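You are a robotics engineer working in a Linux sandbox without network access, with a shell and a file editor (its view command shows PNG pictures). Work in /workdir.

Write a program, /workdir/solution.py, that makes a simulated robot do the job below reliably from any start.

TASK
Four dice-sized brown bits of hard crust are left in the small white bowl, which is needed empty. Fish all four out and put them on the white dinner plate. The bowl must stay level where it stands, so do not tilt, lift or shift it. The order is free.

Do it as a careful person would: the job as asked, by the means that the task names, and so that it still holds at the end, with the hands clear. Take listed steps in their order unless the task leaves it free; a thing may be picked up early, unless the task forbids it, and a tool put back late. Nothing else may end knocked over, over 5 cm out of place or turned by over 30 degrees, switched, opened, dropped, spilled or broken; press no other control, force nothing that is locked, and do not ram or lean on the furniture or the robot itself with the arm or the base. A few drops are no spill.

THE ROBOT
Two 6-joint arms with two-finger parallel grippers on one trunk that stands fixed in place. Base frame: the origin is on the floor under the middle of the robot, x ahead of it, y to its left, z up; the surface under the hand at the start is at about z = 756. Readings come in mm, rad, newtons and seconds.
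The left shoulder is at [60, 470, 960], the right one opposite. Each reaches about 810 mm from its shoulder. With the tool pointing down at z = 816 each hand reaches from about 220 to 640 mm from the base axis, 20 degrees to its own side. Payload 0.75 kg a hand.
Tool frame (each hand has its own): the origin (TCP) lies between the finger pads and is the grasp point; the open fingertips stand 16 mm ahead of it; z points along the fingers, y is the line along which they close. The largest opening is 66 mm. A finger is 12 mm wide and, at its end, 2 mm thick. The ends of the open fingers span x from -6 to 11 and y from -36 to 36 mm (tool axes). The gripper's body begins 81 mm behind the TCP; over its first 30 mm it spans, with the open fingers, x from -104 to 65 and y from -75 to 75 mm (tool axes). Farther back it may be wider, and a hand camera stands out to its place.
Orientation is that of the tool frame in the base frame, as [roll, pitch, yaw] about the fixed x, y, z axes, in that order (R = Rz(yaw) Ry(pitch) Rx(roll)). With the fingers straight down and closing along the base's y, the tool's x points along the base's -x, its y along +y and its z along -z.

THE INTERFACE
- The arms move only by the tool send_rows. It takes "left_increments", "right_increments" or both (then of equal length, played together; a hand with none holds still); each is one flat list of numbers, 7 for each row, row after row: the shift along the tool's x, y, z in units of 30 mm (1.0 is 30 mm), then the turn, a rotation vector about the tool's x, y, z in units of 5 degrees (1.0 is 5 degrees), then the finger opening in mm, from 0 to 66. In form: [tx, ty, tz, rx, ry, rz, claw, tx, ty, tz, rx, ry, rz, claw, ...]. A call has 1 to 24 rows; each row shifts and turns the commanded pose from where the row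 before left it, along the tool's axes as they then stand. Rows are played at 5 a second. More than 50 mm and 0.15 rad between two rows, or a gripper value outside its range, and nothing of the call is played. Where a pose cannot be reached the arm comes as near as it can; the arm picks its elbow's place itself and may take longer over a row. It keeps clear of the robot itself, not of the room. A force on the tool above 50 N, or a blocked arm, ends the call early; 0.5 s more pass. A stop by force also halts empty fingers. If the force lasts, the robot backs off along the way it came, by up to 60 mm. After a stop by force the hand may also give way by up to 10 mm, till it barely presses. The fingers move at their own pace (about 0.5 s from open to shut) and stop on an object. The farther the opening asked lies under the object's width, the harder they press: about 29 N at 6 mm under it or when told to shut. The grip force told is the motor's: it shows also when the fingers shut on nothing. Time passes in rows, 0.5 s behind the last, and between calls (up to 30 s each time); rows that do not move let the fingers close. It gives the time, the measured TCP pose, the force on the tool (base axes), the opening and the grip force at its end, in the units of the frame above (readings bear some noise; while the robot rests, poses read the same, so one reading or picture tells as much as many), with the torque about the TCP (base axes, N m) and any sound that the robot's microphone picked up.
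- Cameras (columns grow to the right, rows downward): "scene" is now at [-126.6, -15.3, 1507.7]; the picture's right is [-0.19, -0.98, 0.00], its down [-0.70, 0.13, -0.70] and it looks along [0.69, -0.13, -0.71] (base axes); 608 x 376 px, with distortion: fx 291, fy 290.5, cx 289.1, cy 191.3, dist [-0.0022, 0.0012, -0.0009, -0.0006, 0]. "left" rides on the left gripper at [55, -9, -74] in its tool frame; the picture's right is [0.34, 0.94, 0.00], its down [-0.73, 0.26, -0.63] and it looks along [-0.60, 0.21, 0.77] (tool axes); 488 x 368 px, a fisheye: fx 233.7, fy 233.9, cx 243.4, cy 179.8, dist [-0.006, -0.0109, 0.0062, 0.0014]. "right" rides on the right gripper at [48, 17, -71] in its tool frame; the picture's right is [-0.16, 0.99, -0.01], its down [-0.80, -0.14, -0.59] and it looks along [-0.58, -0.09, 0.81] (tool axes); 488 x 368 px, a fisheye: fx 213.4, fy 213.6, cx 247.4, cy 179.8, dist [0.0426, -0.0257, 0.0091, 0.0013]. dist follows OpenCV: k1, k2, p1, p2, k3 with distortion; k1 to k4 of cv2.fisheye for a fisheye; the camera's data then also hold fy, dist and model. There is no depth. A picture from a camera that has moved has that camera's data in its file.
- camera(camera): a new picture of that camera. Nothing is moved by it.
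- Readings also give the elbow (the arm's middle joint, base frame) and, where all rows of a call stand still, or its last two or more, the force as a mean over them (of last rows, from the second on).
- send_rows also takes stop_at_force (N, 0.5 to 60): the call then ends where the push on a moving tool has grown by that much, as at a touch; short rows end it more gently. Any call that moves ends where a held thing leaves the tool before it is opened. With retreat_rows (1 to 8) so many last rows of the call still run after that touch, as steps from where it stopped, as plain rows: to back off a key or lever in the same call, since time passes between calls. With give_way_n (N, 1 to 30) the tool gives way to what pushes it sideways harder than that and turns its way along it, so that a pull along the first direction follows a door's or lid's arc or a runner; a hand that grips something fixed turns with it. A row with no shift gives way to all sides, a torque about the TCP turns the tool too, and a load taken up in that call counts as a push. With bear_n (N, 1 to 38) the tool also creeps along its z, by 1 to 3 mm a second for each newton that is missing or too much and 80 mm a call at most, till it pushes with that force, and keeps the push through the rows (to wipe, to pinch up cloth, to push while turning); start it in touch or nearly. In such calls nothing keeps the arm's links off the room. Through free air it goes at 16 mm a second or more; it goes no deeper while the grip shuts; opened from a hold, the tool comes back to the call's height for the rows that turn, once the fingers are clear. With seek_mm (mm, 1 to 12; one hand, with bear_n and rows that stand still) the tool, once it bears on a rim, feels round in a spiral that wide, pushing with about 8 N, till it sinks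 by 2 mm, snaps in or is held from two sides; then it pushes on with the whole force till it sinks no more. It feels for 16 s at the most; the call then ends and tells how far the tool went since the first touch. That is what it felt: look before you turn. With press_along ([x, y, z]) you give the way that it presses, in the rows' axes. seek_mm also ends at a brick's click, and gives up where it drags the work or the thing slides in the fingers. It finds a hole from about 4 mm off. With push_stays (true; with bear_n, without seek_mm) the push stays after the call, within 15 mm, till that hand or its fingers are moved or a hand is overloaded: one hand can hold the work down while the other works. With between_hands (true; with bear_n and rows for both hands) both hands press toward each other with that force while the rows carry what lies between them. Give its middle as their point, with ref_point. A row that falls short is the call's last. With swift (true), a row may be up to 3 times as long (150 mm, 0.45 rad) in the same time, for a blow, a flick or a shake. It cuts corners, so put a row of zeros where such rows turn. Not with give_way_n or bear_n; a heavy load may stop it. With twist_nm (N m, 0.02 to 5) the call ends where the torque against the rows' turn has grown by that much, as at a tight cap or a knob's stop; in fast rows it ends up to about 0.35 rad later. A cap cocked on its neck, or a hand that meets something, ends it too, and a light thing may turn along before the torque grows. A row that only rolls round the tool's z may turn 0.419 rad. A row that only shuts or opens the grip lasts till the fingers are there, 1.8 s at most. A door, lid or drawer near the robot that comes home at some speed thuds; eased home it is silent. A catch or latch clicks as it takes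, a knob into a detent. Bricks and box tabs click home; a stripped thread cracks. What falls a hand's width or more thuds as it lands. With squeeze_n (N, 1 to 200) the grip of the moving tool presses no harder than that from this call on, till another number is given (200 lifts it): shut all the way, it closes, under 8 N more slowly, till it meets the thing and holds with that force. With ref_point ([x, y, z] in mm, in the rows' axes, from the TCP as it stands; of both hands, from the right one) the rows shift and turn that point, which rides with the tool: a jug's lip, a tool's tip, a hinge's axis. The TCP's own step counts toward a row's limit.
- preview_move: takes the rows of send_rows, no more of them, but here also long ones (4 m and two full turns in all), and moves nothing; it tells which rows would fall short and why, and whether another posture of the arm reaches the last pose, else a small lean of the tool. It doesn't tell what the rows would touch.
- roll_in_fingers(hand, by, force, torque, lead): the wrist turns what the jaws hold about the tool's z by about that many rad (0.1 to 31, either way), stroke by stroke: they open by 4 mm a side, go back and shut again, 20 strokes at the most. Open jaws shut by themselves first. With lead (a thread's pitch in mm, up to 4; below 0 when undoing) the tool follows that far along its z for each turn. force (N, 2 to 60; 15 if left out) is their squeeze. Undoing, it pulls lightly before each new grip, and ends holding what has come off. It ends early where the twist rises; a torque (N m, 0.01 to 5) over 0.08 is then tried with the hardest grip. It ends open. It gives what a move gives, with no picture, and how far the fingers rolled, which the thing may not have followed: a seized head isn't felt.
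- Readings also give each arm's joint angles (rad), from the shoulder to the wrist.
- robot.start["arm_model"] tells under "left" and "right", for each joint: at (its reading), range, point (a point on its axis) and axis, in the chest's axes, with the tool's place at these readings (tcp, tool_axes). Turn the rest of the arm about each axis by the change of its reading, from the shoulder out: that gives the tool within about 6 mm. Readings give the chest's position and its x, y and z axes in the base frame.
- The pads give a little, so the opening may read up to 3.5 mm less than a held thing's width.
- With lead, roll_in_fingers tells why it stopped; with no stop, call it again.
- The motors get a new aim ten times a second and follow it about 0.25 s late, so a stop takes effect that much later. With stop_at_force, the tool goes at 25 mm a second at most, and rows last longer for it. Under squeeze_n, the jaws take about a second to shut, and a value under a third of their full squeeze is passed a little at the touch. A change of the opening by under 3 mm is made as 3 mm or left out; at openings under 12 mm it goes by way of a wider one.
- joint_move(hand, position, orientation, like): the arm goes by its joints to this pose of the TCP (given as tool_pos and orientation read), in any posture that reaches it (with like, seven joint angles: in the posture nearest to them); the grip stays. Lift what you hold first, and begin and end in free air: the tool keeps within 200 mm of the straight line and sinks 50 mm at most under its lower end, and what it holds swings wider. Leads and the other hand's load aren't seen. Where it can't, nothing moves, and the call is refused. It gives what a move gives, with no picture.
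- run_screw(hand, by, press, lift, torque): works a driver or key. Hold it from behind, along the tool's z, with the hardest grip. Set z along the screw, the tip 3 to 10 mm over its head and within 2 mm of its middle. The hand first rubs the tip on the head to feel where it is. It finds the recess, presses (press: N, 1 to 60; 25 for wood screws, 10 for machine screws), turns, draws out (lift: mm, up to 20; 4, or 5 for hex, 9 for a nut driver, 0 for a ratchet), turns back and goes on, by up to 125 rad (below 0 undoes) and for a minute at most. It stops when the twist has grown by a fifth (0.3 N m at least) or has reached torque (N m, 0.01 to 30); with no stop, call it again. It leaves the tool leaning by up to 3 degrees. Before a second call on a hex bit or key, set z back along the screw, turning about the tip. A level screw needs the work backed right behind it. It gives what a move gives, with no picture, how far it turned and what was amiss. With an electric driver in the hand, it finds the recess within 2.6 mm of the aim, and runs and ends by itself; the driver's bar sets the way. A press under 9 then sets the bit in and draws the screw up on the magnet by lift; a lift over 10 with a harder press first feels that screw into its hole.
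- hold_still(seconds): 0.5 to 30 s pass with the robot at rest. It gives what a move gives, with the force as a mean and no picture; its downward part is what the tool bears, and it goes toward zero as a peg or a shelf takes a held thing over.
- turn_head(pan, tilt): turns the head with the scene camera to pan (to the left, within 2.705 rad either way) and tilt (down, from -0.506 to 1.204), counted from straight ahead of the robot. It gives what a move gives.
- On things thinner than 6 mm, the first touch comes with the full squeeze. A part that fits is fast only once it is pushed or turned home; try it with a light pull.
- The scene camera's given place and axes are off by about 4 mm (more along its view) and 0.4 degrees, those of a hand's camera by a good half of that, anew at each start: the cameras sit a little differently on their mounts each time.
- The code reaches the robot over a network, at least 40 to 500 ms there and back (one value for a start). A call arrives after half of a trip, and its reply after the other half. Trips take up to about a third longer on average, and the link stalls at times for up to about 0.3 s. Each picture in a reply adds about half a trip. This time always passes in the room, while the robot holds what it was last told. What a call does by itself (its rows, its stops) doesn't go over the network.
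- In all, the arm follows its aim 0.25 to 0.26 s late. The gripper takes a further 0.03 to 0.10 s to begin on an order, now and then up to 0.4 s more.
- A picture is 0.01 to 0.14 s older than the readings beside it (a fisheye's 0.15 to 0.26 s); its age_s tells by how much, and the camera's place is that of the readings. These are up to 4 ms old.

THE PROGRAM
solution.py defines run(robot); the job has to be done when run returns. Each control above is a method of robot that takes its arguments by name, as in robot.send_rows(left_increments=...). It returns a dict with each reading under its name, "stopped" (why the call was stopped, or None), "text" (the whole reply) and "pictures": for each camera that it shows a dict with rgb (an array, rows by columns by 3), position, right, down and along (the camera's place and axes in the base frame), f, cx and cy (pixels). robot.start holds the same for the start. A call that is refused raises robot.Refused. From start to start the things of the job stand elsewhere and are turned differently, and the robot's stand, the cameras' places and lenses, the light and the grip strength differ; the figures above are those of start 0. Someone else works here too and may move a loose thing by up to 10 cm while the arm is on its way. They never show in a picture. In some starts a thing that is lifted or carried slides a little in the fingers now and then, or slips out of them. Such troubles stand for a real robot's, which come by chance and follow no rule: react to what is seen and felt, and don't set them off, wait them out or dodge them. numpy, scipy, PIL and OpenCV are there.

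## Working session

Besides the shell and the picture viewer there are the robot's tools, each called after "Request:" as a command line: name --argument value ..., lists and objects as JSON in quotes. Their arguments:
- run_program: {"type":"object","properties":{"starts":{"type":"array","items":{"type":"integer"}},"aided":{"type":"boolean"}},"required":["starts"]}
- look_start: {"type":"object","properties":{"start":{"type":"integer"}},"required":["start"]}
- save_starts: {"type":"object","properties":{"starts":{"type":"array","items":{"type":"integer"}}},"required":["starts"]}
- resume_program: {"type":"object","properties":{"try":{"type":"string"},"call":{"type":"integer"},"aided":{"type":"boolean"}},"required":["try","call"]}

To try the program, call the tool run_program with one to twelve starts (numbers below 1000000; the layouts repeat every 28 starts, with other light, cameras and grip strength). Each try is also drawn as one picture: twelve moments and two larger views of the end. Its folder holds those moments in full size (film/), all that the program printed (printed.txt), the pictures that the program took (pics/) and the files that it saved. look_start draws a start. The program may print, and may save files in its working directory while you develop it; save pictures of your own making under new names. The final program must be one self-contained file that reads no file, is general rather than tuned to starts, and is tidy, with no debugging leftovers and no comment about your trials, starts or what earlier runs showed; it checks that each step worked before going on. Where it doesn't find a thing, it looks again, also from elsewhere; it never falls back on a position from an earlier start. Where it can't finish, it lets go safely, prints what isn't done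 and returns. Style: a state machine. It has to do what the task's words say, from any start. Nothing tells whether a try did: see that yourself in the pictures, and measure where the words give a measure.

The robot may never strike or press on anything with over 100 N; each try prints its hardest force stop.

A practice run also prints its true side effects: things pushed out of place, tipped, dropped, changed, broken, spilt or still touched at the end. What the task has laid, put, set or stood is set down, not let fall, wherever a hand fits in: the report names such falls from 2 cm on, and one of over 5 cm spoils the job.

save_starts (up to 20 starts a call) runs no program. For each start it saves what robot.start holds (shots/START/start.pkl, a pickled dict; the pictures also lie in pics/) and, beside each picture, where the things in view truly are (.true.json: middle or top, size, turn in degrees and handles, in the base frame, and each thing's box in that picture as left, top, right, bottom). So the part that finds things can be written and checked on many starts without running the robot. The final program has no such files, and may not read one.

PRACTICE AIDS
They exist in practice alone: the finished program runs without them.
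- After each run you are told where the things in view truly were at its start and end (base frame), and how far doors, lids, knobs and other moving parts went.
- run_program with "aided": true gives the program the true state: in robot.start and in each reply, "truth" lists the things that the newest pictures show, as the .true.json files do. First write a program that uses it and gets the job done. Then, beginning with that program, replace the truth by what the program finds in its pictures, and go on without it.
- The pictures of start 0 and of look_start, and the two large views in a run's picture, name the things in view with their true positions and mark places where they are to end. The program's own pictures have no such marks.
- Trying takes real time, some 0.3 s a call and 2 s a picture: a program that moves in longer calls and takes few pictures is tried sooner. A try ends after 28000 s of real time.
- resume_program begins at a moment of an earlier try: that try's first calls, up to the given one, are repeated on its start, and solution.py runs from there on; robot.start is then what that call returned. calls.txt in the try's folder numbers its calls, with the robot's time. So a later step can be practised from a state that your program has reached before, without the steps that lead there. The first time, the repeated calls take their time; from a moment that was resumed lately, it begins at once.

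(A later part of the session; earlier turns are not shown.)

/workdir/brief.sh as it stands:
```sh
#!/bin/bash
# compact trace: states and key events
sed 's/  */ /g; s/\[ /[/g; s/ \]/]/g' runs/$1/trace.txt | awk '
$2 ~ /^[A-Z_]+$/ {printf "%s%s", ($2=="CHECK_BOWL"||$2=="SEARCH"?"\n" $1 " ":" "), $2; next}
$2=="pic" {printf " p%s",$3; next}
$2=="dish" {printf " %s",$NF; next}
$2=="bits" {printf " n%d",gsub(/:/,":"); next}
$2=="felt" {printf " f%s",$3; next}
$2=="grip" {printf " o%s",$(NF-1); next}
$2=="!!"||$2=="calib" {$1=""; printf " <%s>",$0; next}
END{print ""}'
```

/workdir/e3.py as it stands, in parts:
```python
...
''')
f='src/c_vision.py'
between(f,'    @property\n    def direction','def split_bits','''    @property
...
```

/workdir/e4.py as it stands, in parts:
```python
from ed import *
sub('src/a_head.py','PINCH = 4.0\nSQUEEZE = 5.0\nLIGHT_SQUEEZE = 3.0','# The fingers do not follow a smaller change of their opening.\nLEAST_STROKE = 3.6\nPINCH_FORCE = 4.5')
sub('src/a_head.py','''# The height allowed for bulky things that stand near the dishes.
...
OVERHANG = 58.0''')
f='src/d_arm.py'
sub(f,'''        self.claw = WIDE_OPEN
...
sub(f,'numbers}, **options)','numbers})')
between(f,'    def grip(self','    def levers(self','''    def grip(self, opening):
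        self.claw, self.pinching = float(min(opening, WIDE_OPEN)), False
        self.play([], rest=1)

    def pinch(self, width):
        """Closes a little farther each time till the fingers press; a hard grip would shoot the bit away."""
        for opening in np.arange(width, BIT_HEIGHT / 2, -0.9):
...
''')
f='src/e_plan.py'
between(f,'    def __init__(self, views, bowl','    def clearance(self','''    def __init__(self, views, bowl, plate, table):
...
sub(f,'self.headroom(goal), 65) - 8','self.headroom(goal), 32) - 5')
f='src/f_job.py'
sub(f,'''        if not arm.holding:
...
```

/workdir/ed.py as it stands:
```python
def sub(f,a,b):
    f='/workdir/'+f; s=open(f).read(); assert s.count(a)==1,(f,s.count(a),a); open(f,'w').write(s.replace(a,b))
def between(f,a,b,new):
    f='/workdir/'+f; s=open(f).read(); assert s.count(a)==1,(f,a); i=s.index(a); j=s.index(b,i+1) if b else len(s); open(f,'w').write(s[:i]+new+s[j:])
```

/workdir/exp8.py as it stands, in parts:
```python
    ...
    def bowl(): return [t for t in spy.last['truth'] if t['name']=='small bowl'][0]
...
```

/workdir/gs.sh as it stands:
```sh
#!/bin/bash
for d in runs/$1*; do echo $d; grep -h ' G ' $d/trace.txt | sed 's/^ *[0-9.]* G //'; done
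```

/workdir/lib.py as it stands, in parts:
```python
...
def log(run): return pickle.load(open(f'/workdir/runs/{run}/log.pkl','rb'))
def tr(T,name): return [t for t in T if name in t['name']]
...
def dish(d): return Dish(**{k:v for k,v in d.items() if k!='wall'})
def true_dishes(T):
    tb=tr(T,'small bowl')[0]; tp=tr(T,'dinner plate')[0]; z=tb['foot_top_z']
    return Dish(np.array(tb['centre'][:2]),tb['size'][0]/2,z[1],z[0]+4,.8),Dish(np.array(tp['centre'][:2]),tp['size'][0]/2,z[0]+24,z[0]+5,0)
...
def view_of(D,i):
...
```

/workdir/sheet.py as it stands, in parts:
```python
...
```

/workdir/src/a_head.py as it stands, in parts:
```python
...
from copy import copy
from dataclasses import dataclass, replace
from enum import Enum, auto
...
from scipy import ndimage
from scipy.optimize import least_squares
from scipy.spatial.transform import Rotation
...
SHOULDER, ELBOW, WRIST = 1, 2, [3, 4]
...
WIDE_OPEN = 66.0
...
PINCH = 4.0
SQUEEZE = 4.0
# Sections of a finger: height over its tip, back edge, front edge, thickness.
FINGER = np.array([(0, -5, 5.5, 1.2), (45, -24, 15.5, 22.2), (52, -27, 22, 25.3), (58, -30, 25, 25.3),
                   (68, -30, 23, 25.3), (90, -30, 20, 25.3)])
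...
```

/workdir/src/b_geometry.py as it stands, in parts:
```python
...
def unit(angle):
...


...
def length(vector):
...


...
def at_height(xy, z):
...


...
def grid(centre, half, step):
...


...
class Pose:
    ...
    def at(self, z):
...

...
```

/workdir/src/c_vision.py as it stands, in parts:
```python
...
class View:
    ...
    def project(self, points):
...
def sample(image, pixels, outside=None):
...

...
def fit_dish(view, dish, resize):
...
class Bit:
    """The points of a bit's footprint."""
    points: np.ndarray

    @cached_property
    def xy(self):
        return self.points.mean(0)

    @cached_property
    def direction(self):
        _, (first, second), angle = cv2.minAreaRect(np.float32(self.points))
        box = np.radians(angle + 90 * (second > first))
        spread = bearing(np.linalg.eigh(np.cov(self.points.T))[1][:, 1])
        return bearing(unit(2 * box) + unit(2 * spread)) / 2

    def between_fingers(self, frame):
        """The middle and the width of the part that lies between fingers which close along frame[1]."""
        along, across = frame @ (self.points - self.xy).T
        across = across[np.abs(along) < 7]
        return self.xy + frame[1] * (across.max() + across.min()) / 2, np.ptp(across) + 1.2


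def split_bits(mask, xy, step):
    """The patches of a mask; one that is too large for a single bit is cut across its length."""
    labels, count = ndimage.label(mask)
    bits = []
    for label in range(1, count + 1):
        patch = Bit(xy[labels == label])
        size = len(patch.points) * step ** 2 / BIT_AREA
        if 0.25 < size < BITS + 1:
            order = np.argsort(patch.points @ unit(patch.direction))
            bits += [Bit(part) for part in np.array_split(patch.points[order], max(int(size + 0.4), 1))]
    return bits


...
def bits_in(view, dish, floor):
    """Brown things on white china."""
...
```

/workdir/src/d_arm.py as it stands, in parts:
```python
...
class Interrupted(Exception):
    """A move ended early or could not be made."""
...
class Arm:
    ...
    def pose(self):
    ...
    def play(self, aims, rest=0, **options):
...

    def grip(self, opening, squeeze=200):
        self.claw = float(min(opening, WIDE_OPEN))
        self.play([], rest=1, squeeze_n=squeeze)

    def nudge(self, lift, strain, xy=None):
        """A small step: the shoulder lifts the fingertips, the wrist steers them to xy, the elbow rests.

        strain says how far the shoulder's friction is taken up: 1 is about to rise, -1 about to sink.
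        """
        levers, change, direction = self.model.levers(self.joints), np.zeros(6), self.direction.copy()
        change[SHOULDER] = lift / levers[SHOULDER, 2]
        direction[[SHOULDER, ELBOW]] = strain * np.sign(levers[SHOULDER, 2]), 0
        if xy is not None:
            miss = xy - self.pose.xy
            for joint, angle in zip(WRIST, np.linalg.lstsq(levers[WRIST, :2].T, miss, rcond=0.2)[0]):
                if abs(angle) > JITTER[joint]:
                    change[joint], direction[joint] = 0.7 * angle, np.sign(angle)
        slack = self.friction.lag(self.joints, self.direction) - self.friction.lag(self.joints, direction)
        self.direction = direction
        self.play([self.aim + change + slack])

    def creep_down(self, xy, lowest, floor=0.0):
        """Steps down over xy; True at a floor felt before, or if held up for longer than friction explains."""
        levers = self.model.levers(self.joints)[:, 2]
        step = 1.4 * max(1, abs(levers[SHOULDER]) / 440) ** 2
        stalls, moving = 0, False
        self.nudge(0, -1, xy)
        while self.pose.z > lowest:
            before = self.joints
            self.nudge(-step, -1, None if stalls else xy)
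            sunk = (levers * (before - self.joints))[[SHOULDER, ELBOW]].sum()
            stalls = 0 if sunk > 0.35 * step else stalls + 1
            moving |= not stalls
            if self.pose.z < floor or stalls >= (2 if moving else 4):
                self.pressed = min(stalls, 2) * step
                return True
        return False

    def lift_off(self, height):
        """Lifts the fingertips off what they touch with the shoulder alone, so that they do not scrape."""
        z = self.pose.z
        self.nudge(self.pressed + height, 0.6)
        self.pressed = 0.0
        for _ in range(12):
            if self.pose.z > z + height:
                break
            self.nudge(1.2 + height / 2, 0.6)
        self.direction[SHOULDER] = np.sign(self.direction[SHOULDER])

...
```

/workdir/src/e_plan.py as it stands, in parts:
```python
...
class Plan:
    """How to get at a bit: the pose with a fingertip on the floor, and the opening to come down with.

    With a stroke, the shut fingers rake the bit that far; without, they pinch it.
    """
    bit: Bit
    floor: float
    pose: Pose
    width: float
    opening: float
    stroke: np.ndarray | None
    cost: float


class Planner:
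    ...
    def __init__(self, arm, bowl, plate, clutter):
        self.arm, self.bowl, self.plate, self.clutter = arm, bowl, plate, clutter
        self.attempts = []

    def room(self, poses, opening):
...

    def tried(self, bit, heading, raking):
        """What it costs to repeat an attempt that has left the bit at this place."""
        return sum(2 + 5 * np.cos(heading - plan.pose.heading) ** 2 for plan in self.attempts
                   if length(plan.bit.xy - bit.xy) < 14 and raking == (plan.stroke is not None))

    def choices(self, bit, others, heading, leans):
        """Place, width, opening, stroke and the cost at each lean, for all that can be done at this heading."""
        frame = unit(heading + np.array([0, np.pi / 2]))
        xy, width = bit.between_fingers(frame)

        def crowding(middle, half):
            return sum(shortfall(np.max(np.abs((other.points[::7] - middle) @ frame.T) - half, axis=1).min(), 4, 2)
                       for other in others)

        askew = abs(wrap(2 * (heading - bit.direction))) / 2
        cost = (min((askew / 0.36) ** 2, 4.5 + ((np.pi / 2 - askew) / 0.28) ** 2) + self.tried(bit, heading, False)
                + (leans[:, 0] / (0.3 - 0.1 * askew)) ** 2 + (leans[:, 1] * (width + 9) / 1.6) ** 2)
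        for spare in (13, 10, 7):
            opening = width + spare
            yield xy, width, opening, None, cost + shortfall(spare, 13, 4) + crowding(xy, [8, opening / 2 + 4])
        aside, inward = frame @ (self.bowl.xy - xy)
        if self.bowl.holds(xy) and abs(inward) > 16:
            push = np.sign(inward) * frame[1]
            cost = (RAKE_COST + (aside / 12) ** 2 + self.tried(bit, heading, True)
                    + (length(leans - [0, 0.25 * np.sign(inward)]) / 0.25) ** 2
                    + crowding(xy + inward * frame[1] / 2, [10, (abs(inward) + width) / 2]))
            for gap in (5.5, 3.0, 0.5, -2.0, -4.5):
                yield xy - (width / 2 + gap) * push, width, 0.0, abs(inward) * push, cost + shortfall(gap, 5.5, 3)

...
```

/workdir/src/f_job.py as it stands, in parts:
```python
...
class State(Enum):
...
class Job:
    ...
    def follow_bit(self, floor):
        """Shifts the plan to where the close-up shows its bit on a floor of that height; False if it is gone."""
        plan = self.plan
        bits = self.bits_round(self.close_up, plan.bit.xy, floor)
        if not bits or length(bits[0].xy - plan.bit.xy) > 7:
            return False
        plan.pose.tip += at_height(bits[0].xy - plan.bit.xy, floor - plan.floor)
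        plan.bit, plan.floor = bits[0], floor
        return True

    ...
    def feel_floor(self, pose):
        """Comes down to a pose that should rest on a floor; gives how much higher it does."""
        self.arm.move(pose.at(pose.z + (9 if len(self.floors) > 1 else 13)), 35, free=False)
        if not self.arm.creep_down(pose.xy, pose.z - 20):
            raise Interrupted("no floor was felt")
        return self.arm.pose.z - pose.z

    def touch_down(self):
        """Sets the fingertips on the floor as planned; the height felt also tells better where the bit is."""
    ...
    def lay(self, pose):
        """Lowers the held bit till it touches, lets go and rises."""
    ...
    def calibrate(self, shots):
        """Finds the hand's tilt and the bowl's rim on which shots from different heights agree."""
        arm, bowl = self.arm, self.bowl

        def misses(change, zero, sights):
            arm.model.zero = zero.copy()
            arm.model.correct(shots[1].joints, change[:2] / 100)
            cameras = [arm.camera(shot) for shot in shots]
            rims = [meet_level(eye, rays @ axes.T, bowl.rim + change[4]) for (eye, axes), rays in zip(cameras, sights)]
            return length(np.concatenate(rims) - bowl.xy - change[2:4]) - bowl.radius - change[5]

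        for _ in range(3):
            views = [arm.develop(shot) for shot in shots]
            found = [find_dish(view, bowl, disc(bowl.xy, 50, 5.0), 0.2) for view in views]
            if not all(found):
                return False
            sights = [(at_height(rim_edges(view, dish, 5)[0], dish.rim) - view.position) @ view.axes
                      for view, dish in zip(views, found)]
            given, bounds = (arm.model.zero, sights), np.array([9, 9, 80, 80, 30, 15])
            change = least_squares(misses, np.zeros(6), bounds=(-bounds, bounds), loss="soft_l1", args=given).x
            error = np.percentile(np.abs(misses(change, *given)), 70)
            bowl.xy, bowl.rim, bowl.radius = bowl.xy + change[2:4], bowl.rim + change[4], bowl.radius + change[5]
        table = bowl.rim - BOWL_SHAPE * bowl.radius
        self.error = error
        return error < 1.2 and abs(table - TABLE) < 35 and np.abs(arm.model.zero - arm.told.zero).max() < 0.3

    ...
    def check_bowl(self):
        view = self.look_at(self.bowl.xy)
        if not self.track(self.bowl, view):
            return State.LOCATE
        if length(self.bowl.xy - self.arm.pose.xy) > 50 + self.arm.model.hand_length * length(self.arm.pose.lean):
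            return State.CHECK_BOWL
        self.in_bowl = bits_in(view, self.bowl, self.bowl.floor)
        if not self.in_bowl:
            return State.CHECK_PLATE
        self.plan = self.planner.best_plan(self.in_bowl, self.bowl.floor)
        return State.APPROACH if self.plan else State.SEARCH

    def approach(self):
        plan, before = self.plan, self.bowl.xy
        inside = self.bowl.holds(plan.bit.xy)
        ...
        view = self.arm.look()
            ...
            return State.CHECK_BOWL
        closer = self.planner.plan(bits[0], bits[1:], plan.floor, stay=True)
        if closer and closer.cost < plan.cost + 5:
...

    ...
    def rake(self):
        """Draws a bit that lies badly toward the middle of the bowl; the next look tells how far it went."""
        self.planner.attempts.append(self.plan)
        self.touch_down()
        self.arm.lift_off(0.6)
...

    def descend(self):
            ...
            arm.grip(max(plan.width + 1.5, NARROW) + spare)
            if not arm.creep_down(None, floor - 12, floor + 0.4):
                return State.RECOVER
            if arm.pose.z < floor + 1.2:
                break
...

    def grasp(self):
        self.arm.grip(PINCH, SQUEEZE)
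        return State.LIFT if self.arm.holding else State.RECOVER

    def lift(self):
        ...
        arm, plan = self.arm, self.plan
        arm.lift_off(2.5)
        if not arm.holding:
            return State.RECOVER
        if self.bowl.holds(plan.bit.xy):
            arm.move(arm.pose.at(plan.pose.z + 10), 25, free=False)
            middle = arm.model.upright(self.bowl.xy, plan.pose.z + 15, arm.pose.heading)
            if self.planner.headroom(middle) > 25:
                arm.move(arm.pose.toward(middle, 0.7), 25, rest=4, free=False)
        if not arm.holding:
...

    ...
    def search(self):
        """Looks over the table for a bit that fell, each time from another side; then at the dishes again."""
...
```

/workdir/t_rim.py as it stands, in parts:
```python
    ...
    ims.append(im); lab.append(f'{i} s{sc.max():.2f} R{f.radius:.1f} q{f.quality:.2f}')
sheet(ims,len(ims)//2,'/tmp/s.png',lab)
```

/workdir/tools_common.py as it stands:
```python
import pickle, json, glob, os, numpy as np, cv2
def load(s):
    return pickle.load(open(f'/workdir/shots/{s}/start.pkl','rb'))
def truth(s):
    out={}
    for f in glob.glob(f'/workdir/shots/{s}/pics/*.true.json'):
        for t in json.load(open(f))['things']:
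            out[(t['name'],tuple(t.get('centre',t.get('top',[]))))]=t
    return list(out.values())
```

```bash
cd /workdir && ./gs.sh 0 2>/dev/null | grep -v '/0 R' | grep -E ' a-?(5[5-9]|[6-9][0-9]) ' | cut -c1-170; echo; echo big kicks; ./gs.sh 0 2>/dev/null | grep -v '/0 R' | grep -E '\(([6-9]|[1-9][0-9])\)' | cut -c1-190; ./gs.sh 0 2>/dev/null | grep -v '/0 R' | grep -c ' w'
```

```text
74s l20,-0 o33 room5 $3 c18x12 a80 r35 felt+0.3 z+1.3 e-0,0 rise-0.9 o15.5>15.5 g8 a79 t0 bowl 1+1 15s ok
195s l23,3 o32 room5 $5 c17x11 a82 r40 felt+2.5 z+0.9 e-1,-2 rise+0.4 o3.2>2.9 g8 a-35 t2 bowl 1+0 15s State.CHECK_BOWL
34s l9,0 o31 room6 $3 c17x11 a80 r17 felt-2.6 z+1.4 e-5,2 rise-0.1 o11.7>11.4 g8 a-88 t0 bowl 1+0 20s ok
84s l17,3 o33 room7 $5 c19x11 a-69 r27 felt+2.9 z+1.4 e0,1 rise-0.5 o16.1>16.1 g5 a-70 t0 bowl 1+0 15s ok
127s l26,-3 o36 room5 $7 c21x11 a69 r37 felt-0.4 z+1.4 e-1,-3 rise-0.6 o15.6>0.0 g4 a-85 t1 bowl 1+1 18s INT
158s l26,-0 o32 room6 $8 c21x11 a79 r43 felt+0.1 z+0.9 e-1,-1 rise-0.3 o19.1>0.0 g5 a86 t5 bowl 0+0 16s INT
578s l23,3 o31 room3 $11 c21x11 a-89 r45 felt-0.3 z+0.4 e0,-0 rise-0.1 o18.0>0.0 g6 a-81 t1 bowl 1+1 31s INT
124s l23,0 o33 room5 $5 c18x12 a79 r35 felt+1.9 e-0,-0 |z+0.6 >z+0.9 o16.2 g4 a80 t0 |z+0.2 >z-0.1 o16.2 g4 a81 t0 |z+5.8 o16.2 >16.2 bowl 0+1+1+0 17s ok
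181s l29,3 o32 room8 $7 c17x11 a82 r40 felt+1.9 e0,-1 |z+1.2 >z+1.6 o11.2 g4 a-81 t1 |z-0.3 >z-0.8 o9.0 g11 a-59 t1 |z+7.0 o9.0 >9.0 bowl 1+2+1+1 16s ok
451s l20,-3 o32 room6 $5 c17x11 a62 r29 felt-1.0 e1,-5 |z+0.7 >z+1.7 o17.6 g4 a47 t0 |z-0.0 >z-0.1 o17.8 g3 a47 t0 |z+9.3 o17.8 >17.8 bowl 2+1+0+0 18s ok
207s l11,0 o33 room6 $4 c18x12 a75 r26 felt+1.6 e1,-1 |z+0.6 >z+2.2 o17.7 g4 a76 t0 |z+0.2 >z+0.2 o17.9 g3 a76 t0 |z+6.5 o17.9 >17.9 bowl 1+0+3+0 24s ok
126s l26,-3 w22/36 R6 c21x11 a70 f-2 e0,-1(1) ^+0.9 >+0.9 o26.0 g0 v+0.2 >+0.3 o19.6 g4 t7(1) =5.3 FAIL B0
166s l20,3 w19/29 R5 c19x11 a-79 f+2 e-1,1(1) ^+2.5 >+2.4 o23.1 g0 v-0.1 >-0.2 o16.9 g5(1) ^+2.9 o16.9 g5 =4.2 FAIL B0
292s l29,0 w22/36 R6 c21x11 a77 f-1 e-0,-1(2) ^+1.1(1) >+1.1 o25.5 g0 v+0.3 >+0.0 o17.8 g4(1) ^+4.7 o11.7 g3 =11.7 FAIL B1
402s l29,-3 w20/27 R0 c19x13 a80 f+1 e-1,-1 ^+1.5 >+0.8 o22.9 g0 v+0.4 >+3.2 o8.4 g3 ^+2.8 o4.0 g0 =4.0 FAIL B0
246s l14,0 w19/33 R6 c18x12 a82 f+1 e-0,-2(2) ^+1.2 >+1.7 o22.8 g0 v+0.1 >+0.2 o17.3 g4(4) ^+3.3 o17.3 g3(1) =17.2 ok B3
204s l26,0 w23/37 R7 c24x13 a-73 f+2 e-0,-1(1) ^+3.0(1) f+0 e-2,1(1) ^+1.1(1) >+1.6 o26.5 g0 v+0.4 >+1.7 o17.4 g3(1) ^+3.3 o12.5 g6(3) =12.5 FAIL B6
246s l26,0 w26/40 R2 c24x13 a84 f+3 e-1,3(1) ^+2.6(1) >+2.7 o29.6 g0 v+0.5 >+2.1 o19.5 g2 t3(1) ^+4.6 o19.5 g2(1) =19.5 ok B0
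166s l23,-3 w20/30 R5 c21x11 a72 f-2 e-1,-1(1) ^+1.8 =16.5(1) FAIL B2
248s l26,0 w20/33 R5 c21x11 a78 f-2 e0,1 ^+1.3 >+1.0 o18.7 g2 >+1.1 o22.7 g0 v-0.2 p7(1) >+0.4 o16.3 g5(1) ^+4.0 o9.9 g2(1) =4.0 FAIL B3
322s l17,6 w16/26 R5 c18x12 a66 f-1 e0,0 ^+1.1 >+0.6 o18.2 g4 >+0.6 o22.1 g0 v-0.6 p5(1) >-0.2 o17.7 g6(3) ^+4.8 o17.7 g5(1) =17.7 ok B3
147s l20,0 w19/29 R3 c18x12 a-83 f+6 e0,-1(1) ^+1.6 >+2.0 o20.0 v-0.3 >-0.2 o16.1 g5(1) ^+2.6 o16.1 g5(1) =16.1 ok B2
235s l23,0 w25/35 R4 c24x13 a70 f+10 e-0,-1(1) ^+1.6 >+2.7 o25.5 v+1.1 >-0.1 o23.9 g5 t3(1) ^+3.2 o3.1 g0 =3.1 FAIL B0
224s l14,0 w19/32 R4 c19x13 a-78 f+2 e-0,-0(1) ^+2.5 >+3.7 o20.0 v-0.0 >-0.0 o17.7 g3(1) ^+2.7 o17.2 g4(1) =5.2 FAIL B1
301s l11,0 w18/31 R5 c19x13 a90 f+1 e1,-0(3) ^+1.5(1) >+2.7 o18.7 v+0.1(1) >+0.2 o17.7 g4 ^+4.7 o17.9 g0 =17.9 FAIL B5
367s l14,-3 w18/28 R5 c19x13 a90 f+0 e-1,-0(1) ^+0.9 >+1.2 o19.0 v+0.2 >+0.0 o17.2 g4 ^+4.1 o17.2 g4 =17.2 ok B1
226s l23,0 w20/30 R3 c21x13 a-73 f+4 e-0,2 ^+1.7 >+0.5 o21.0 v-0.2(1) >+1.5 o4.2 g1 t20(4) =4.2 FAIL B5
275s l3,0 w18/31 R5 c19x13 a-85 r19 $7 f+1 e0,-1(2) ^+1.1 >+0.5 o19.0 v-0.6(1) >+0.0 o17.4 g4 ^+2.9 o17.4 g5 =17.4 ok B2
359s l6,0 w18/31 R6 c19x13 a-79 r19 $9 f+2 e1,0 ^+2.6 >+3.0 o19.0 v-1.6 >+0.0 o17.4 g5 ^+3.0 o17.2 g5 =17.2 ok B0
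300s l3,0 w18/28 R6 c19x13 a80 r12 $6 f-0 e-2,-0 ^+1.2(1) >+1.0 o19.6 v+0.3 >+0.0 o17.0 g3(1) ^+6.1 o17.0 g3(1) =17.0 ok B1

big kicks
470s l20,3 w15/22 R2 c19x13 a-7 f+1 e-1,-0 ^+1.7(1) >+1.5 o17.8 g0 v-0.1 >+0.2 o10.6 g4(2) ^+2.7 o9.2 g15(1) =3.3(6) FAIL B7
58s l11,3 w12/25 R7 c19x11 a5 f-6 e0,-0(1) ^+0.9(1) >-0.1 o9.6 g8 >+0.1 o13.3 g0(10) v-0.5 p5(1) >+0.1 o9.4 g13(2) ^+4.4 o9.4 g12(1) =9.4 ok B12
226s l26,-3 w20/30 R4 c24x13 a-49 f+1 e0,0(1) ^+1.2(1) >+1.9 o15.1 g0 >+1.9 o19.2 g0 v-0.3 p5(3) >-0.3 o4.9 g0(7) =4.9 FAIL B10
336s l3,9 w12/22 R5 c19x13 a5 f+1 e1,0(1) ^+1.0(1) >+1.5 o13.0(1) v+0.2 >+0.0 o9.9 g6(1) =4.4(9) FAIL B9
296s l0,0 w12/25 R9 c19x13 a4 r12 $0 f+0 e-1,-1(1) ^+3.5 >+3.1 o13.8 v+0.2 >-0.1 o11.7 g4 =3.9(6) FAIL B7
264s l-3,0 w11/24 R6 c19x13 a2 r9 $0 f-0 e-0,1 ^+1.0 >+1.4 o12.7 v+0.4(1) >-0.5 o11.3 g4(1) ^+5.4 o6.5 g21(2) =4.0(31) FAIL B29
139s l23,9 w11/21 R7 c17x11 a-6 r36 $7 f+1 e-0,0(1) ^+1.1 >+1.1 o13.0 v-0.3 >+0.1 o9.1 g13 t3(1) ^+3.9 o5.9 g3(12) =5.8 ok B14
149
```

```bash
cd /workdir && cat > gstat.py <<'E'
import re,sys,glob,collections,numpy as np
S=collections.defaultdict(list)
for f in sorted(glob.glob('runs/0*/trace.txt')):
    if f[5:8]<sys.argv[1]: continue
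    for ln in open(f):
        m=re.search(r' G \d+s l(-?\d+),(-?\d+) w(\d+)/(\d+) R\S+ c(\d+x\d+) a(-?\d+)',ln)
        if not m or m[4]=='0': continue
        g=max([int(x) for x in re.findall(r' g(\d+)',ln)]+[0]); k=max([int(x) for x in re.findall(r'\((\d+)\)',ln.split(' v')[-1])]+[0])
        a=abs(int(m[6])); S[m[5],'short' if a<28 else 'skew' if a<58 else 'long'].append(f"{'+' if ' ok ' in ln else '-'}l{m[1]}g{g}"+(f'K{k}' if k>3 else ''))
for k in sorted(S): print(*k,*S[k])
E
python gstat.py 020; cat > t_shape.py <<'E'
from lib import *
import os,collections
S=collections.defaultdict(list); ims=[]
for run in [r for r in sorted(os.listdir('runs')) if r[:3] in('020','023','025','026')]:
    D=log(run); L=D['log']; i=[k for k,l in enumerate(L) if l['tag']=='CHECK_BOWL'][0]; l=L[i]; v=view_of(D,i); b=dish(l['bowl']); C=tr(l['truth'],'crumb'); tb=tr(l['truth'],'small bowl')
    if not tb or len(C)<4: continue
    b=fit_dish(v,b,False)
    for bit in bits_in(v,b,b.floor):
        t=min(C,key=lambda t:length(bit.xy-b.xy+tb[0]['centre'][:2]-t['centre'][:2])); sc=tb[0]['size'][0]/138
        fr=unit(bit.direction+np.array([0,np.pi/2])); sz=np.ptp(bit.points@fr.T,axis=0)
        g=grid([0,0],15,.4)@fr+bit.xy; px=v.project(at_height(g,b.floor+4)); im=cv2.remap(np.asarray(l['pic']['rgb']),np.float32(px[...,0]),np.float32(px[...,1]),cv2.INTER_CUBIC)
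        ims.append((tuple(t['size']),im,'%dx%dx%d'%tuple(t['size']),'%.0f %.0f %d'%(*sz,len(bit.points)/4)))
ims.sort(key=lambda x:(round(x[0][0]),x[0][1]))
out=[]
for s,im,a,b in ims:
    im=cv2.copyMakeBorder(im,14,14,2,2,cv2.BORDER_CONSTANT,value=(255,255,255)); cv2.putText(im,a,(2,11),0,.4,(0,0,0)); cv2.putText(im,b,(2,101),0,.4,(200,0,0)); out.append(im)
while len(out)%16: out.append(out[0]*0)
cv2.imwrite('/tmp/s.png',np.vstack([np.hstack(out[i:i+16]) for i in range(0,len(out),16)])[...,::-1])
E
python t_shape.py
```

```text
17x11 short +l6g9 +l-6g4 -l-9g0 +l-14g3 +l6g12 +l17g5 +l20g2 +l0g6 +l0g5 +l11g16 +l23g13K12 +l0g16 +l6g26K4 +l-3g15 +l3g5 +l14g14
17x11 skew +l-11g4 -l-9g4
17x12 short +l0g28 +l0g11 -l0g0 +l0g5
18x11 short +l-14g6 +l0g5
18x12 long +l14g4K4 +l17g6 +l20g5
18x12 short +l6g3 +l20g6 -l3g0 +l14g4 -l11g0 +l26g6 +l23g11 +l23g6 +l3g18 +l3g18 +l20g3 +l0g6 -l20g2 +l0g16 +l0g12 +l0g11 +l0g11 +l6g4 +l-11g3 +l-3g5 -l29g10K5 +l23g5 +l9g5
18x12 skew +l26g12
19x11 long -l20g5
19x11 short -l-14g0 +l11g15 +l26g5 +l17g11 +l11g13 +l29g10 +l17g6
19x11 skew +l11g8 +l26g4
19x12 short +l11g5 +l3g12 +l3g6 +l29g6
19x13 long -l29g3 -l14g4 -l11g4 +l14g4 +l3g5 +l6g5 +l3g3
19x13 short -l14g0 -l20g15K6 -l14g18K4 -l14g10 -l14g0 -l14g0 -l14g0 -l14g0 -l14g0 -l14g16 -l14g0 -l14g0 +l11g16 -l-3g5 -l3g6K9 +l-17g9 -l0g4 -l0g4K6 -l6g4 -l-6g13 -l-6g5 -l-3g21K31
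19x13 skew -l20g4 -l-14g4 -l-14g3
20x12 short +l20g4 +l20g24 +l14g6 +l9g6 +l-3g24 +l20g8 +l0g8 +l6g4
20x12 skew +l26g21
21x11 long -l26g4 -l29g4 -l23g0 -l26g5
21x11 short +l-11g9K4 +l26g20 +l-6g4 +l9g10
21x11 skew -l26g5
21x12 short +l17g13 +l14g5 +l20g4 +l17g7 +l-6g13 +l14g6 +l3g5
21x12 skew +l26g11
21x13 long -l23g1K4
21x13 short +l17g6 +l-11g11 +l20g6
22x12 short +l17g5
23x12 short +l23g6 +l11g5 +l11g5
23x13 short +l-14g6
23x13 skew +l29g4
24x13 long -l26g6 +l26g2 -l23g5
24x13 short +l9g7 +l-9g4 +l0g5 +l-9g4 +l0g4 +l-3g5K4 +l11g4 +l11g5 +l20g6K4 -l14g3 +l0g30
24x13 skew -l26g0K7
```

View /tmp/s.png

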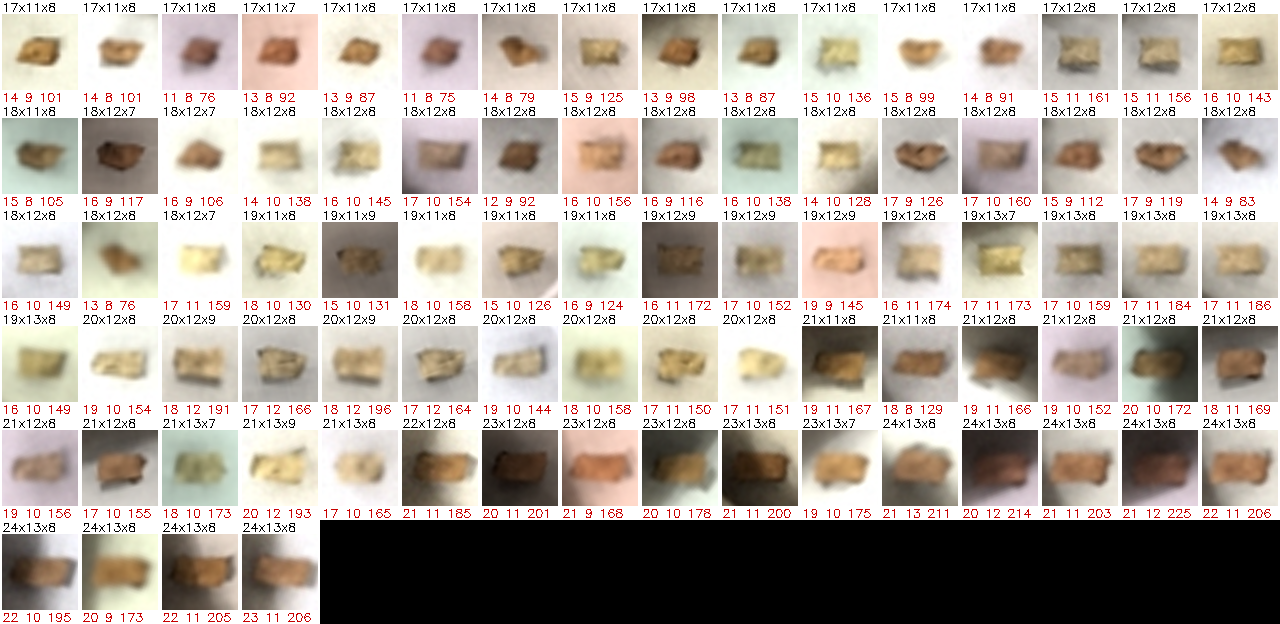

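```bash
cd /workdir && for r in 026_start15 026_start20; do n=$(grep -n '!!' runs/$r/trace.txt | tail -1 | cut -d: -f1); sed -n "$((n-6)),$((n+4))p" runs/$r/trace.txt | sed 's/  */ /g' | cut -c1-170; ./brief.sh $r | sed 's/<[^>]*>/!/g; s/ p[0-9]*//g; s/ q[0-9.]*//g' | tail -6 | cut -c1-220; done
```

```text
 322.1 move [364.7 193.6 782.9] h-50 l[2.5 0.3] err [-0.5 0.5 2.1] F [4.7, -3.1, -9.1] o 17.0
 323.9 move [365.4 186.4 787. ] h-50 l[0.8 0.1] err [ 0.3 -0.4 2.4] F [9.0, -6.2, -6.1] o 17.0
 325.8 move [365.7 186. 842.3] h-49 l[0.7 0.2] err [-1.3 1.1 0.3] F [-0.2, 2.0, -9.4] o 17.0
 325.8 G 300s l3,0 w18/28 R6 c19x13 a80 r12 $6 f-0 e-2,-0 ^+1.2(1) >+1.0 o19.6 v+0.3 >+0.0 o17.0 g3(1) ^+6.1 o17.0 g3(1) =17.0 ok B1
 325.8 CARRY
 328.1 move [485.7 246.5 842.4] h-29 l[0. 0.] err [ -0.9 -2.7 -28.6] F [-18.2, 8.0, 1.3] o 17.0
 331.4 !! stopped in row 8 (left hand): the held thing left the tool; the commanded pose is now the measured one {}
 331.4 RECOVER
 332.6 move [627.4 229.5 842.3] h-29 l[-9.4 -0.8] err [-1.7 1.4 4.2] F [22.4, -8.5, -4.2] o 3.8
 332.6 CHECK_BOWL
 335.5 move [370.3 180.6 943.3] h-29 l[0. 0.] err [-10.2 -1.8 -2.4] F [14.2, -11.8, -0.1] o 65.6
249.6 CHECK_BOWL n3 APPROACH n3 ALIGN o24.7 n3 DESCEND f-0.2 n3 o12.7 GRASP o11.3 LIFT ! G RECOVER o15.0
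287.6 CHECK_BOWL n3 APPROACH n3 ALIGN o28.6 n2 DESCEND f-0.3 n2 o19.6 GRASP o17.0 LIFT G CARRY ! RECOVER
332.6 CHECK_BOWL n2 APPROACH n1 ALIGN o0.0 n1 RAKE f-0.5 n1 G
360.3 CHECK_BOWL n2 APPROACH n2 ALIGN o22.8 n1 DESCEND f0.3 n1 o14.8 GRASP o10.1 LIFT G CARRY SET_DOWN f-0.1 o18.0 CHECK_PLATE n3
422.6 CHECK_BOWL n1 APPROACH n1 APPROACH n1 ALIGN o25.7 n1 DESCEND f-0.2 n1 o13.7 GRASP o10.1 LIFT G CARRY SET_DOWN f0.7 o17.6 CHECK_PLATE n4
485.3 CHECK_BOWL n0 CHECK_PLATE n4 WITHDRAW
 321.9 move [351.6 214.1 783.7] h-45 l[27.9 0.2] err [ 0. -0.1 1.4] F [0.8, -1.7, -8.3] o 9.9
 324.7 move [371.7 193.7 787.6] h-45 l[8.3 0.1] err [ 2.2 -1.8 4.3] F [7.3, -6.8, -5.8] o 9.9
 326.4 move [373.9 191.9 840.2] h-45 l[7.6 0.2] err [0.8 0.2 2.6] F [-3.3, 1.0, -9.8] o 9.9
 326.4 G 299s l29,0 w12/25 R7 c19x12 a-2 r41 $3 f+2 e-1,0 ^+1.5 >+1.6 o14.0 v-0.0 >+0.6 o9.9 g6 t7(1) ^+5.5 o9.9 g6 =9.9 ok B1
 326.4 CARRY
 329.9 move [501.5 277.7 841.5] h25 l[0. 0.] err [ -2.4 -0.4 -32.8] F [-14.0, 5.7, 1.7] o 9.9
 332.2 !! stopped in row 6 (left hand): the held thing left the tool; the commanded pose is now the measured one {}
 332.2 RECOVER
 333.7 move [615.1 237.3 840.2] h24 l[-7.2 7.9] err [-0.8 -0.5 10.1] F [-3.8, 0.6, -8.5] o 4.8
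 333.7 CHECK_BOWL
 336.5 move [384.9 187. 940.2] h24 l[0. 0.] err [2.8 0.1 1.6] F [15.7, -12.0, -0.8] o 66.0
94.7 CHECK_BOWL n3 APPROACH n3 ALIGN o26.0 n2 DESCEND f-0.7 n2 o14.0 GRASP o12.0 LIFT ! G RECOVER
138.2 CHECK_BOWL n3 APPROACH n3 ALIGN o22.1 n2 DESCEND f-0.3 n2 o13.1 GRASP o5.3 LIFT G CARRY SET_DOWN f1.4 o13.8 CHECK_PLATE n2
195.6 CHECK_BOWL n2 APPROACH n1 ALIGN o26.7 n0 RECOVER
218.0 CHECK_BOWL n2 APPROACH n2 ALIGN o27.6 n1 DESCEND f-0.3 n1 o15.6 GRASP o11.3 LIFT G CARRY SET_DOWN f3.4 o19.8 CHECK_PLATE n3
283.1 CHECK_BOWL n1 APPROACH n1 ALIGN o26.0 n1 DESCEND f1.8 n1 o14.0 GRASP o9.9 LIFT G CARRY ! RECOVER
333.7 CHECK_BOWL n0 CHECK_PLATE n4 WITHDRAW
```

```bash
cd /workdir && cp -r src old/src_026 && cat > /tmp/e.py <<'E'
import sys; sys.path.insert(0,'/workdir')
from ed import *
# gentle release, wrist rests near the floor
between('src/d_arm.py','    def grip(self','    def nudge','''    def grip(self, opening):
        gently = PINCH in (self.claw, opening)
        self.claw = float(min(opening, WIDE_OPEN))
        self.play([], rest=1, squeeze_n=SQUEEZE if gently else 200)

''')
sub('src/f_job.py','self.arm.grip(PINCH, SQUEEZE)','self.arm.grip(PINCH)')
sub('src/d_arm.py','''        if xy is not None:
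            miss''','''        direction[WRIST] = 0
        if xy is not None:
            miss''')
between('src/d_arm.py','    def creep_down','            sunk =','''    def creep_down(self, goal, felt=False):
        """Steps down to a floor that was felt or is expected at the goal, steering only while clear of it.

        A floor shows in that the hand is held up for longer than the shoulder's friction explains.
        """
        levers = self.model.levers(self.joints)
        xy = goal.xy + 2 * levers[SHOULDER, :2] / levers[SHOULDER, 2]
        step = 1.4 * max(1, abs(levers[SHOULDER, 2]) / 440) ** 2
        stalls, moving = 0, False
        self.nudge(0, -1, None if felt else xy)
        while self.pose.z > goal.z - 20:
            before = self.joints
            self.nudge(-step, -1, xy if self.pose.z > goal.z + 3 and not (stalls or felt) else None)
''')
between('src/d_arm.py','            sunk =','    def lift_off','''            sunk = (levers[:, 2] * (before - self.joints))[[SHOULDER, ELBOW]].sum()
            stalls = 0 if sunk > 0.35 * step else stalls + 1
            moving |= not stalls
            if stalls >= (2 if moving else 4) or felt and self.pose.z < goal.z + 0.4:
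                self.pressed = min(stalls, 2) * step
                return
        raise Interrupted("no floor was felt")

''')
sub('src/f_job.py','''        if not self.arm.creep_down(pose.xy, pose.z - 20):
            raise Interrupted("no floor was felt")
''','''        self.arm.creep_down(pose)
''')
sub('src/f_job.py','''            if not arm.creep_down(None, floor - 12, floor + 0.4):
                return State.RECOVER
''','''            arm.creep_down(arm.pose.at(floor), felt=True)
''')
sub('src/f_job.py','25, rest=4, free=False','25, free=False')
sub('src/f_job.py','''        arm.lift_off(2.5)
        if not arm.holding:
''','''        arm.lift_off(2.5)
        if not arm.holding or arm.grip_force > HARD_GRIP + 3 * len(plan.bit.attempts):
''')
sub('src/a_head.py','SQUEEZE = 4.0\n','SQUEEZE = 4.0\nHARD_GRIP = 19.0\n')
sub('src/f_job.py','return error < 1.2 and','return error < 0.7 + 0.7 * self.visits[State.SURVEY] and')
# identity of bits
sub('src/c_vision.py','''    """The points of a bit's footprint."""
    points: np.ndarray
''','''    """The points of a bit's footprint, and the plans that were tried on it."""
    points: np.ndarray
    attempts: list = field(default_factory=list)
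''')
sub('src/a_head.py','dataclass, replace','dataclass, field, replace')
sub('src/a_head.py','import least_squares','import least_squares, linear_sum_assignment')
sub('src/c_vision.py','''    def between_fingers''','''    @cached_property
    def stubby(self):
        """From 0 for a slender or lumpy bit to 1 for a broad tile, whose ends give a better hold than its sides."""
        long, broad = np.sqrt(12 * np.linalg.eigvalsh(np.cov(self.points.T)))[::-1]
        return np.interp(broad, [10.0, 10.8], [0, 1]) * np.interp(long / broad, [1.55, 1.75], [1, 0])

    def between_fingers''')
sub('src/c_vision.py','''def split_bits''','''def recognise(bits, earlier):
    """Hands on what was tried to the bits of a new picture, most of which lie where they lay."""
    moves = np.reshape([length(bit.xy - old.xy) for bit in bits for old in earlier], (len(bits), len(earlier)))
    for new, old in zip(*linear_sum_assignment(np.sqrt(moves))):
        bits[new].attempts = earlier[old].attempts
    return bits


def split_bits''')
sub('src/f_job.py','self.in_bowl = bits_in(view, self.bowl, self.bowl.floor)','self.in_bowl = recognise(bits_in(view, self.bowl, self.bowl.floor), self.in_bowl)')
sub('src/f_job.py','''        plan.bit, plan.floor = bits[0], floor''','''        plan.bit, plan.floor = replace(bits[0], attempts=plan.bit.attempts), floor''')
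sub('src/f_job.py','''        closer = self.planner''','''        bits[0].attempts = plan.bit.attempts
        closer = self.planner''')
sub('src/f_job.py','''        self.planner.attempts.append(self.plan)
        self.touch_down()''','''        self.plan.bit.attempts.append(self.plan)
        self.touch_down()''')
sub('src/f_job.py','''            self.planner.attempts.append(self.plan)
''','''            self.plan.slipped = arm.pinching
            self.plan.bit.attempts.append(self.plan)
''')
sub('src/e_plan.py','''    cost: float
''','''    cost: float
    slipped: bool = False
''')
sub('src/e_plan.py','''        self.attempts = []
''','')
between('src/e_plan.py','    def tried','    def choices','''    @staticmethod
    def tried(bit, heading, raking):
        """What it costs to repeat an attempt that left the bit at this place, or a hold that slipped."""
        cost = 0.0
        for plan in bit.attempts:
            if length(plan.bit.xy - bit.xy) < 14 and raking == (plan.stroke is not None):
                cost += 2 + 5 * np.cos(heading - plan.pose.heading) ** 2
            if plan.slipped and not raking:
                cost += 9 * np.cos(heading - bit.direction - plan.pose.heading + plan.bit.direction) ** 2
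        return cost

''')
E
python /tmp/e.py; cat > t_shape2.py <<'E'
from lib import *
import os,collections
rows=[]
for run in [r for r in sorted(os.listdir('runs')) if r[:3] in('020','023','025','026')]:
    D=log(run); L=D['log']; i0=[k for k,l in enumerate(L) if l['tag']=='CHECK_BOWL'][0]; S=collections.defaultdict(list)
    for i in (i0,i0+1):
        l=L[i]; v=view_of(D,i); b=dish(l['bowl']); C=tr(L[i0]['truth'],'crumb'); tb=tr(L[i0]['truth'],'small bowl')
        if not tb or len(C)<4: continue
        b=fit_dish(v,b,False)
        for bit in bits_in(v,b,b.floor):
            k=min(range(4),key=lambda k:length(bit.xy-b.xy+tb[0]['centre'][:2]-C[k]['centre'][:2])); t=C[k]
            lo,br=np.sqrt(12*np.linalg.eigvalsh(np.cov(bit.points.T)))[::-1]
            px=v.project(at_height(bit.xy+.6*(bit.points-bit.xy),b.floor+4)); ring=v.project(at_height(bit.xy+16*unit(np.linspace(0,6.2,30)),b.floor))
            c=np.array([np.median(sample(v.colour[...,j],px))-np.median(sample(v.colour[...,j],ring)) for j in range(3)])
            S[k,'%dx%d'%tuple(t['size'][:2])].append('%.1f/%.2f h%.2f'%(br,lo/br,(c[0]-c[1])/(c[0]-c[2])))
    print(run[4:],*[f'[{k[1]} '+' '.join(S[k])+']' for k in sorted(S) if int(k[1][:2])<22])
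E
python t_shape2.py
```

```text
start10 [17x11 7.8/1.62 h0.37 8.0/1.47 h0.36] [19x11 8.3/1.87 h0.24 8.1/2.10 h0.23] [21x11 9.6/1.79 h0.38 10.7/1.64 h0.37] [19x13 10.7/1.50 h0.23 10.8/1.37 h0.24]
start3 [18x12 8.2/1.73 h0.51 8.1/1.83 h0.51] [19x11 8.9/1.62 h0.34 9.4/1.52 h0.36] [19x12 10.8/1.48 h0.36 10.6/1.53 h0.34]
start4 [18x12 7.9/1.69 h0.46 8.2/1.73 h0.52] [19x11 9.1/1.84 h0.28 9.4/1.74 h0.35] [18x12 9.8/1.42 h0.31 9.8/1.39 h0.35]
start11 [17x11 7.8/1.63 h0.41 8.4/1.64 h0.40] [20x12 8.4/2.13 h0.26 8.7/2.00 h0.30] [21x12 9.7/1.75 h0.44 10.6/1.63 h0.45] [18x12 9.7/1.49 h0.27 9.2/1.62 h0.28]
start5 [17x11 7.4/1.34 h0.57 7.4/1.50 h0.55] [21x12 8.4/2.13 h0.36 8.8/2.13 h0.37] [18x12 9.5/1.70 h0.33 9.9/1.59 h0.35]
start6 [18x12 8.0/1.40 h0.48 8.8/1.48 h0.47] [19x12 9.1/1.78 h0.25 10.1/1.76 h0.26] [21x11 7.6/2.19 h0.41 8.2/2.01 h0.44] [19x13 9.8/1.63 h0.29 10.3/1.60 h0.31]
start7 [17x11 7.5/1.62 h0.49 7.6/1.79 h0.51] [19x12 8.3/2.07 h0.32 9.2/1.77 h0.40] [18x12 10.0/1.55 h0.32 10.2/1.55 h0.31]
start8 [18x12 7.9/1.79 h0.55 8.2/1.88 h0.55] [20x12 10.9/1.58 h0.35 11.4/1.57 h0.35] [19x13 10.8/1.55 h0.33 11.0/1.56 h0.35]
start9 [18x11 7.6/1.75 h0.48 7.6/1.74 h0.49] [21x13 9.9/1.72 h0.30 10.1/1.53 h0.30] [21x12 9.0/2.09 h0.48 8.8/2.09 h0.48] [18x12 9.4/1.55 h0.29 8.6/1.62 h0.30]
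start12 [17x11 7.6/1.48 h0.42 7.7/1.49 h0.42] [21x13 10.2/1.85 h0.28 6.9/2.48 h0.28] [18x12 9.2/1.47 h0.28 9.3/1.51 h0.27]
start13 [18x12 8.1/1.88 h0.48 8.5/1.76 h0.48] [20x12 10.2/1.55 h0.32 10.7/1.66 h0.31] [21x12 10.0/1.64 h0.48] [17x12 10.8/1.37 h0.30 10.0/1.54 h0.31]
start5 [17x11 7.3/1.36 h0.54 7.9/1.58 h0.56] [21x12 8.6/2.07 h0.37 10.9/1.65 h0.36] [18x12 9.7/1.67 h0.37 9.1/1.65 h0.39]
start8 [18x12 7.9/1.73 h0.55 8.2/1.69 h0.53] [20x12 11.1/1.57 h0.35 11.0/1.65 h0.37] [19x13 11.0/1.53 h0.34 11.3/1.46 h0.34]
start13 [18x12 7.9/1.86 h0.48 8.3/1.63 h0.48] [20x12 10.3/1.50 h0.32 9.8/1.79 h0.31] [21x12 9.6/1.64 h0.49 10.2/1.77 h0.48] [17x12 10.7/1.34 h0.31 9.4/1.56 h0.31]
start14 [18x12 6.7/1.80 h0.46] [20x12 8.2/2.14 h0.30 8.3/2.07 h0.27] [18x12 9.6/1.59 h0.29 9.8/1.40 h0.27]
start15 [18x12 6.5/1.79 h0.47 6.9/1.86 h0.47] [20x12 9.3/1.80 h0.29 9.6/1.55 h0.29] [19x13 9.5/1.63 h0.30 8.9/1.66 h0.29]
start16 [17x11 6.7/1.77 h0.41] [19x11 8.9/1.55 h0.26 7.9/1.75 h0.25] [17x11 9.0/1.51 h0.24 8.6/1.60 h0.26]
start17 [17x11 7.9/1.53 h0.45 8.2/1.58 h0.45] [20x12 9.2/1.77 h0.29 9.5/1.62 h0.29] [17x12 9.4/1.60 h0.28 9.3/1.59 h0.28]
start18 [17x11 7.3/1.61 h0.40 7.6/1.67 h0.39] [19x11 8.1/1.87 h0.25 8.0/1.78 h0.24] [17x11 9.6/1.46 h0.25 9.8/1.41 h0.24]
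start19 [17x11 7.4/1.77 h0.39 7.6/1.60 h0.39] [20x12 9.5/1.63 h0.21 10.1/1.72 h0.24] [18x12 10.1/1.53 h0.17 8.9/1.71 h0.22]
start20 [17x11 7.1/1.77 h0.46 7.7/1.57 h0.48] [21x13 9.9/1.65 h0.32 9.9/1.61 h0.31] [19x12 11.1/1.40 h0.32 11.4/1.33 h0.32]
```

```bash
cd /workdir && cat > /tmp/e.py <<'E'
import sys; sys.path.insert(0,'/workdir')
from ed import *
sub('src/e_plan.py','''        cost = (min((askew / 0.36) ** 2, 4.5 + ((np.pi / 2 - askew) / 0.28) ** 2) + self.tried(bit, heading, False)
''','''        by_sides = 10 * bit.stubby + (askew / 0.36) ** 2
        by_ends = 4.5 * (1 - bit.stubby) + ((np.pi / 2 - askew) / 0.24) ** 2
        cost = (min(by_sides, by_ends) + self.tried(bit, heading, False)
''')
E
python /tmp/e.py; cat src/*.py dev.py > solution.py; echo 'Bit.stubby=1.6' >> solution.py
```

```text
(no output)
```

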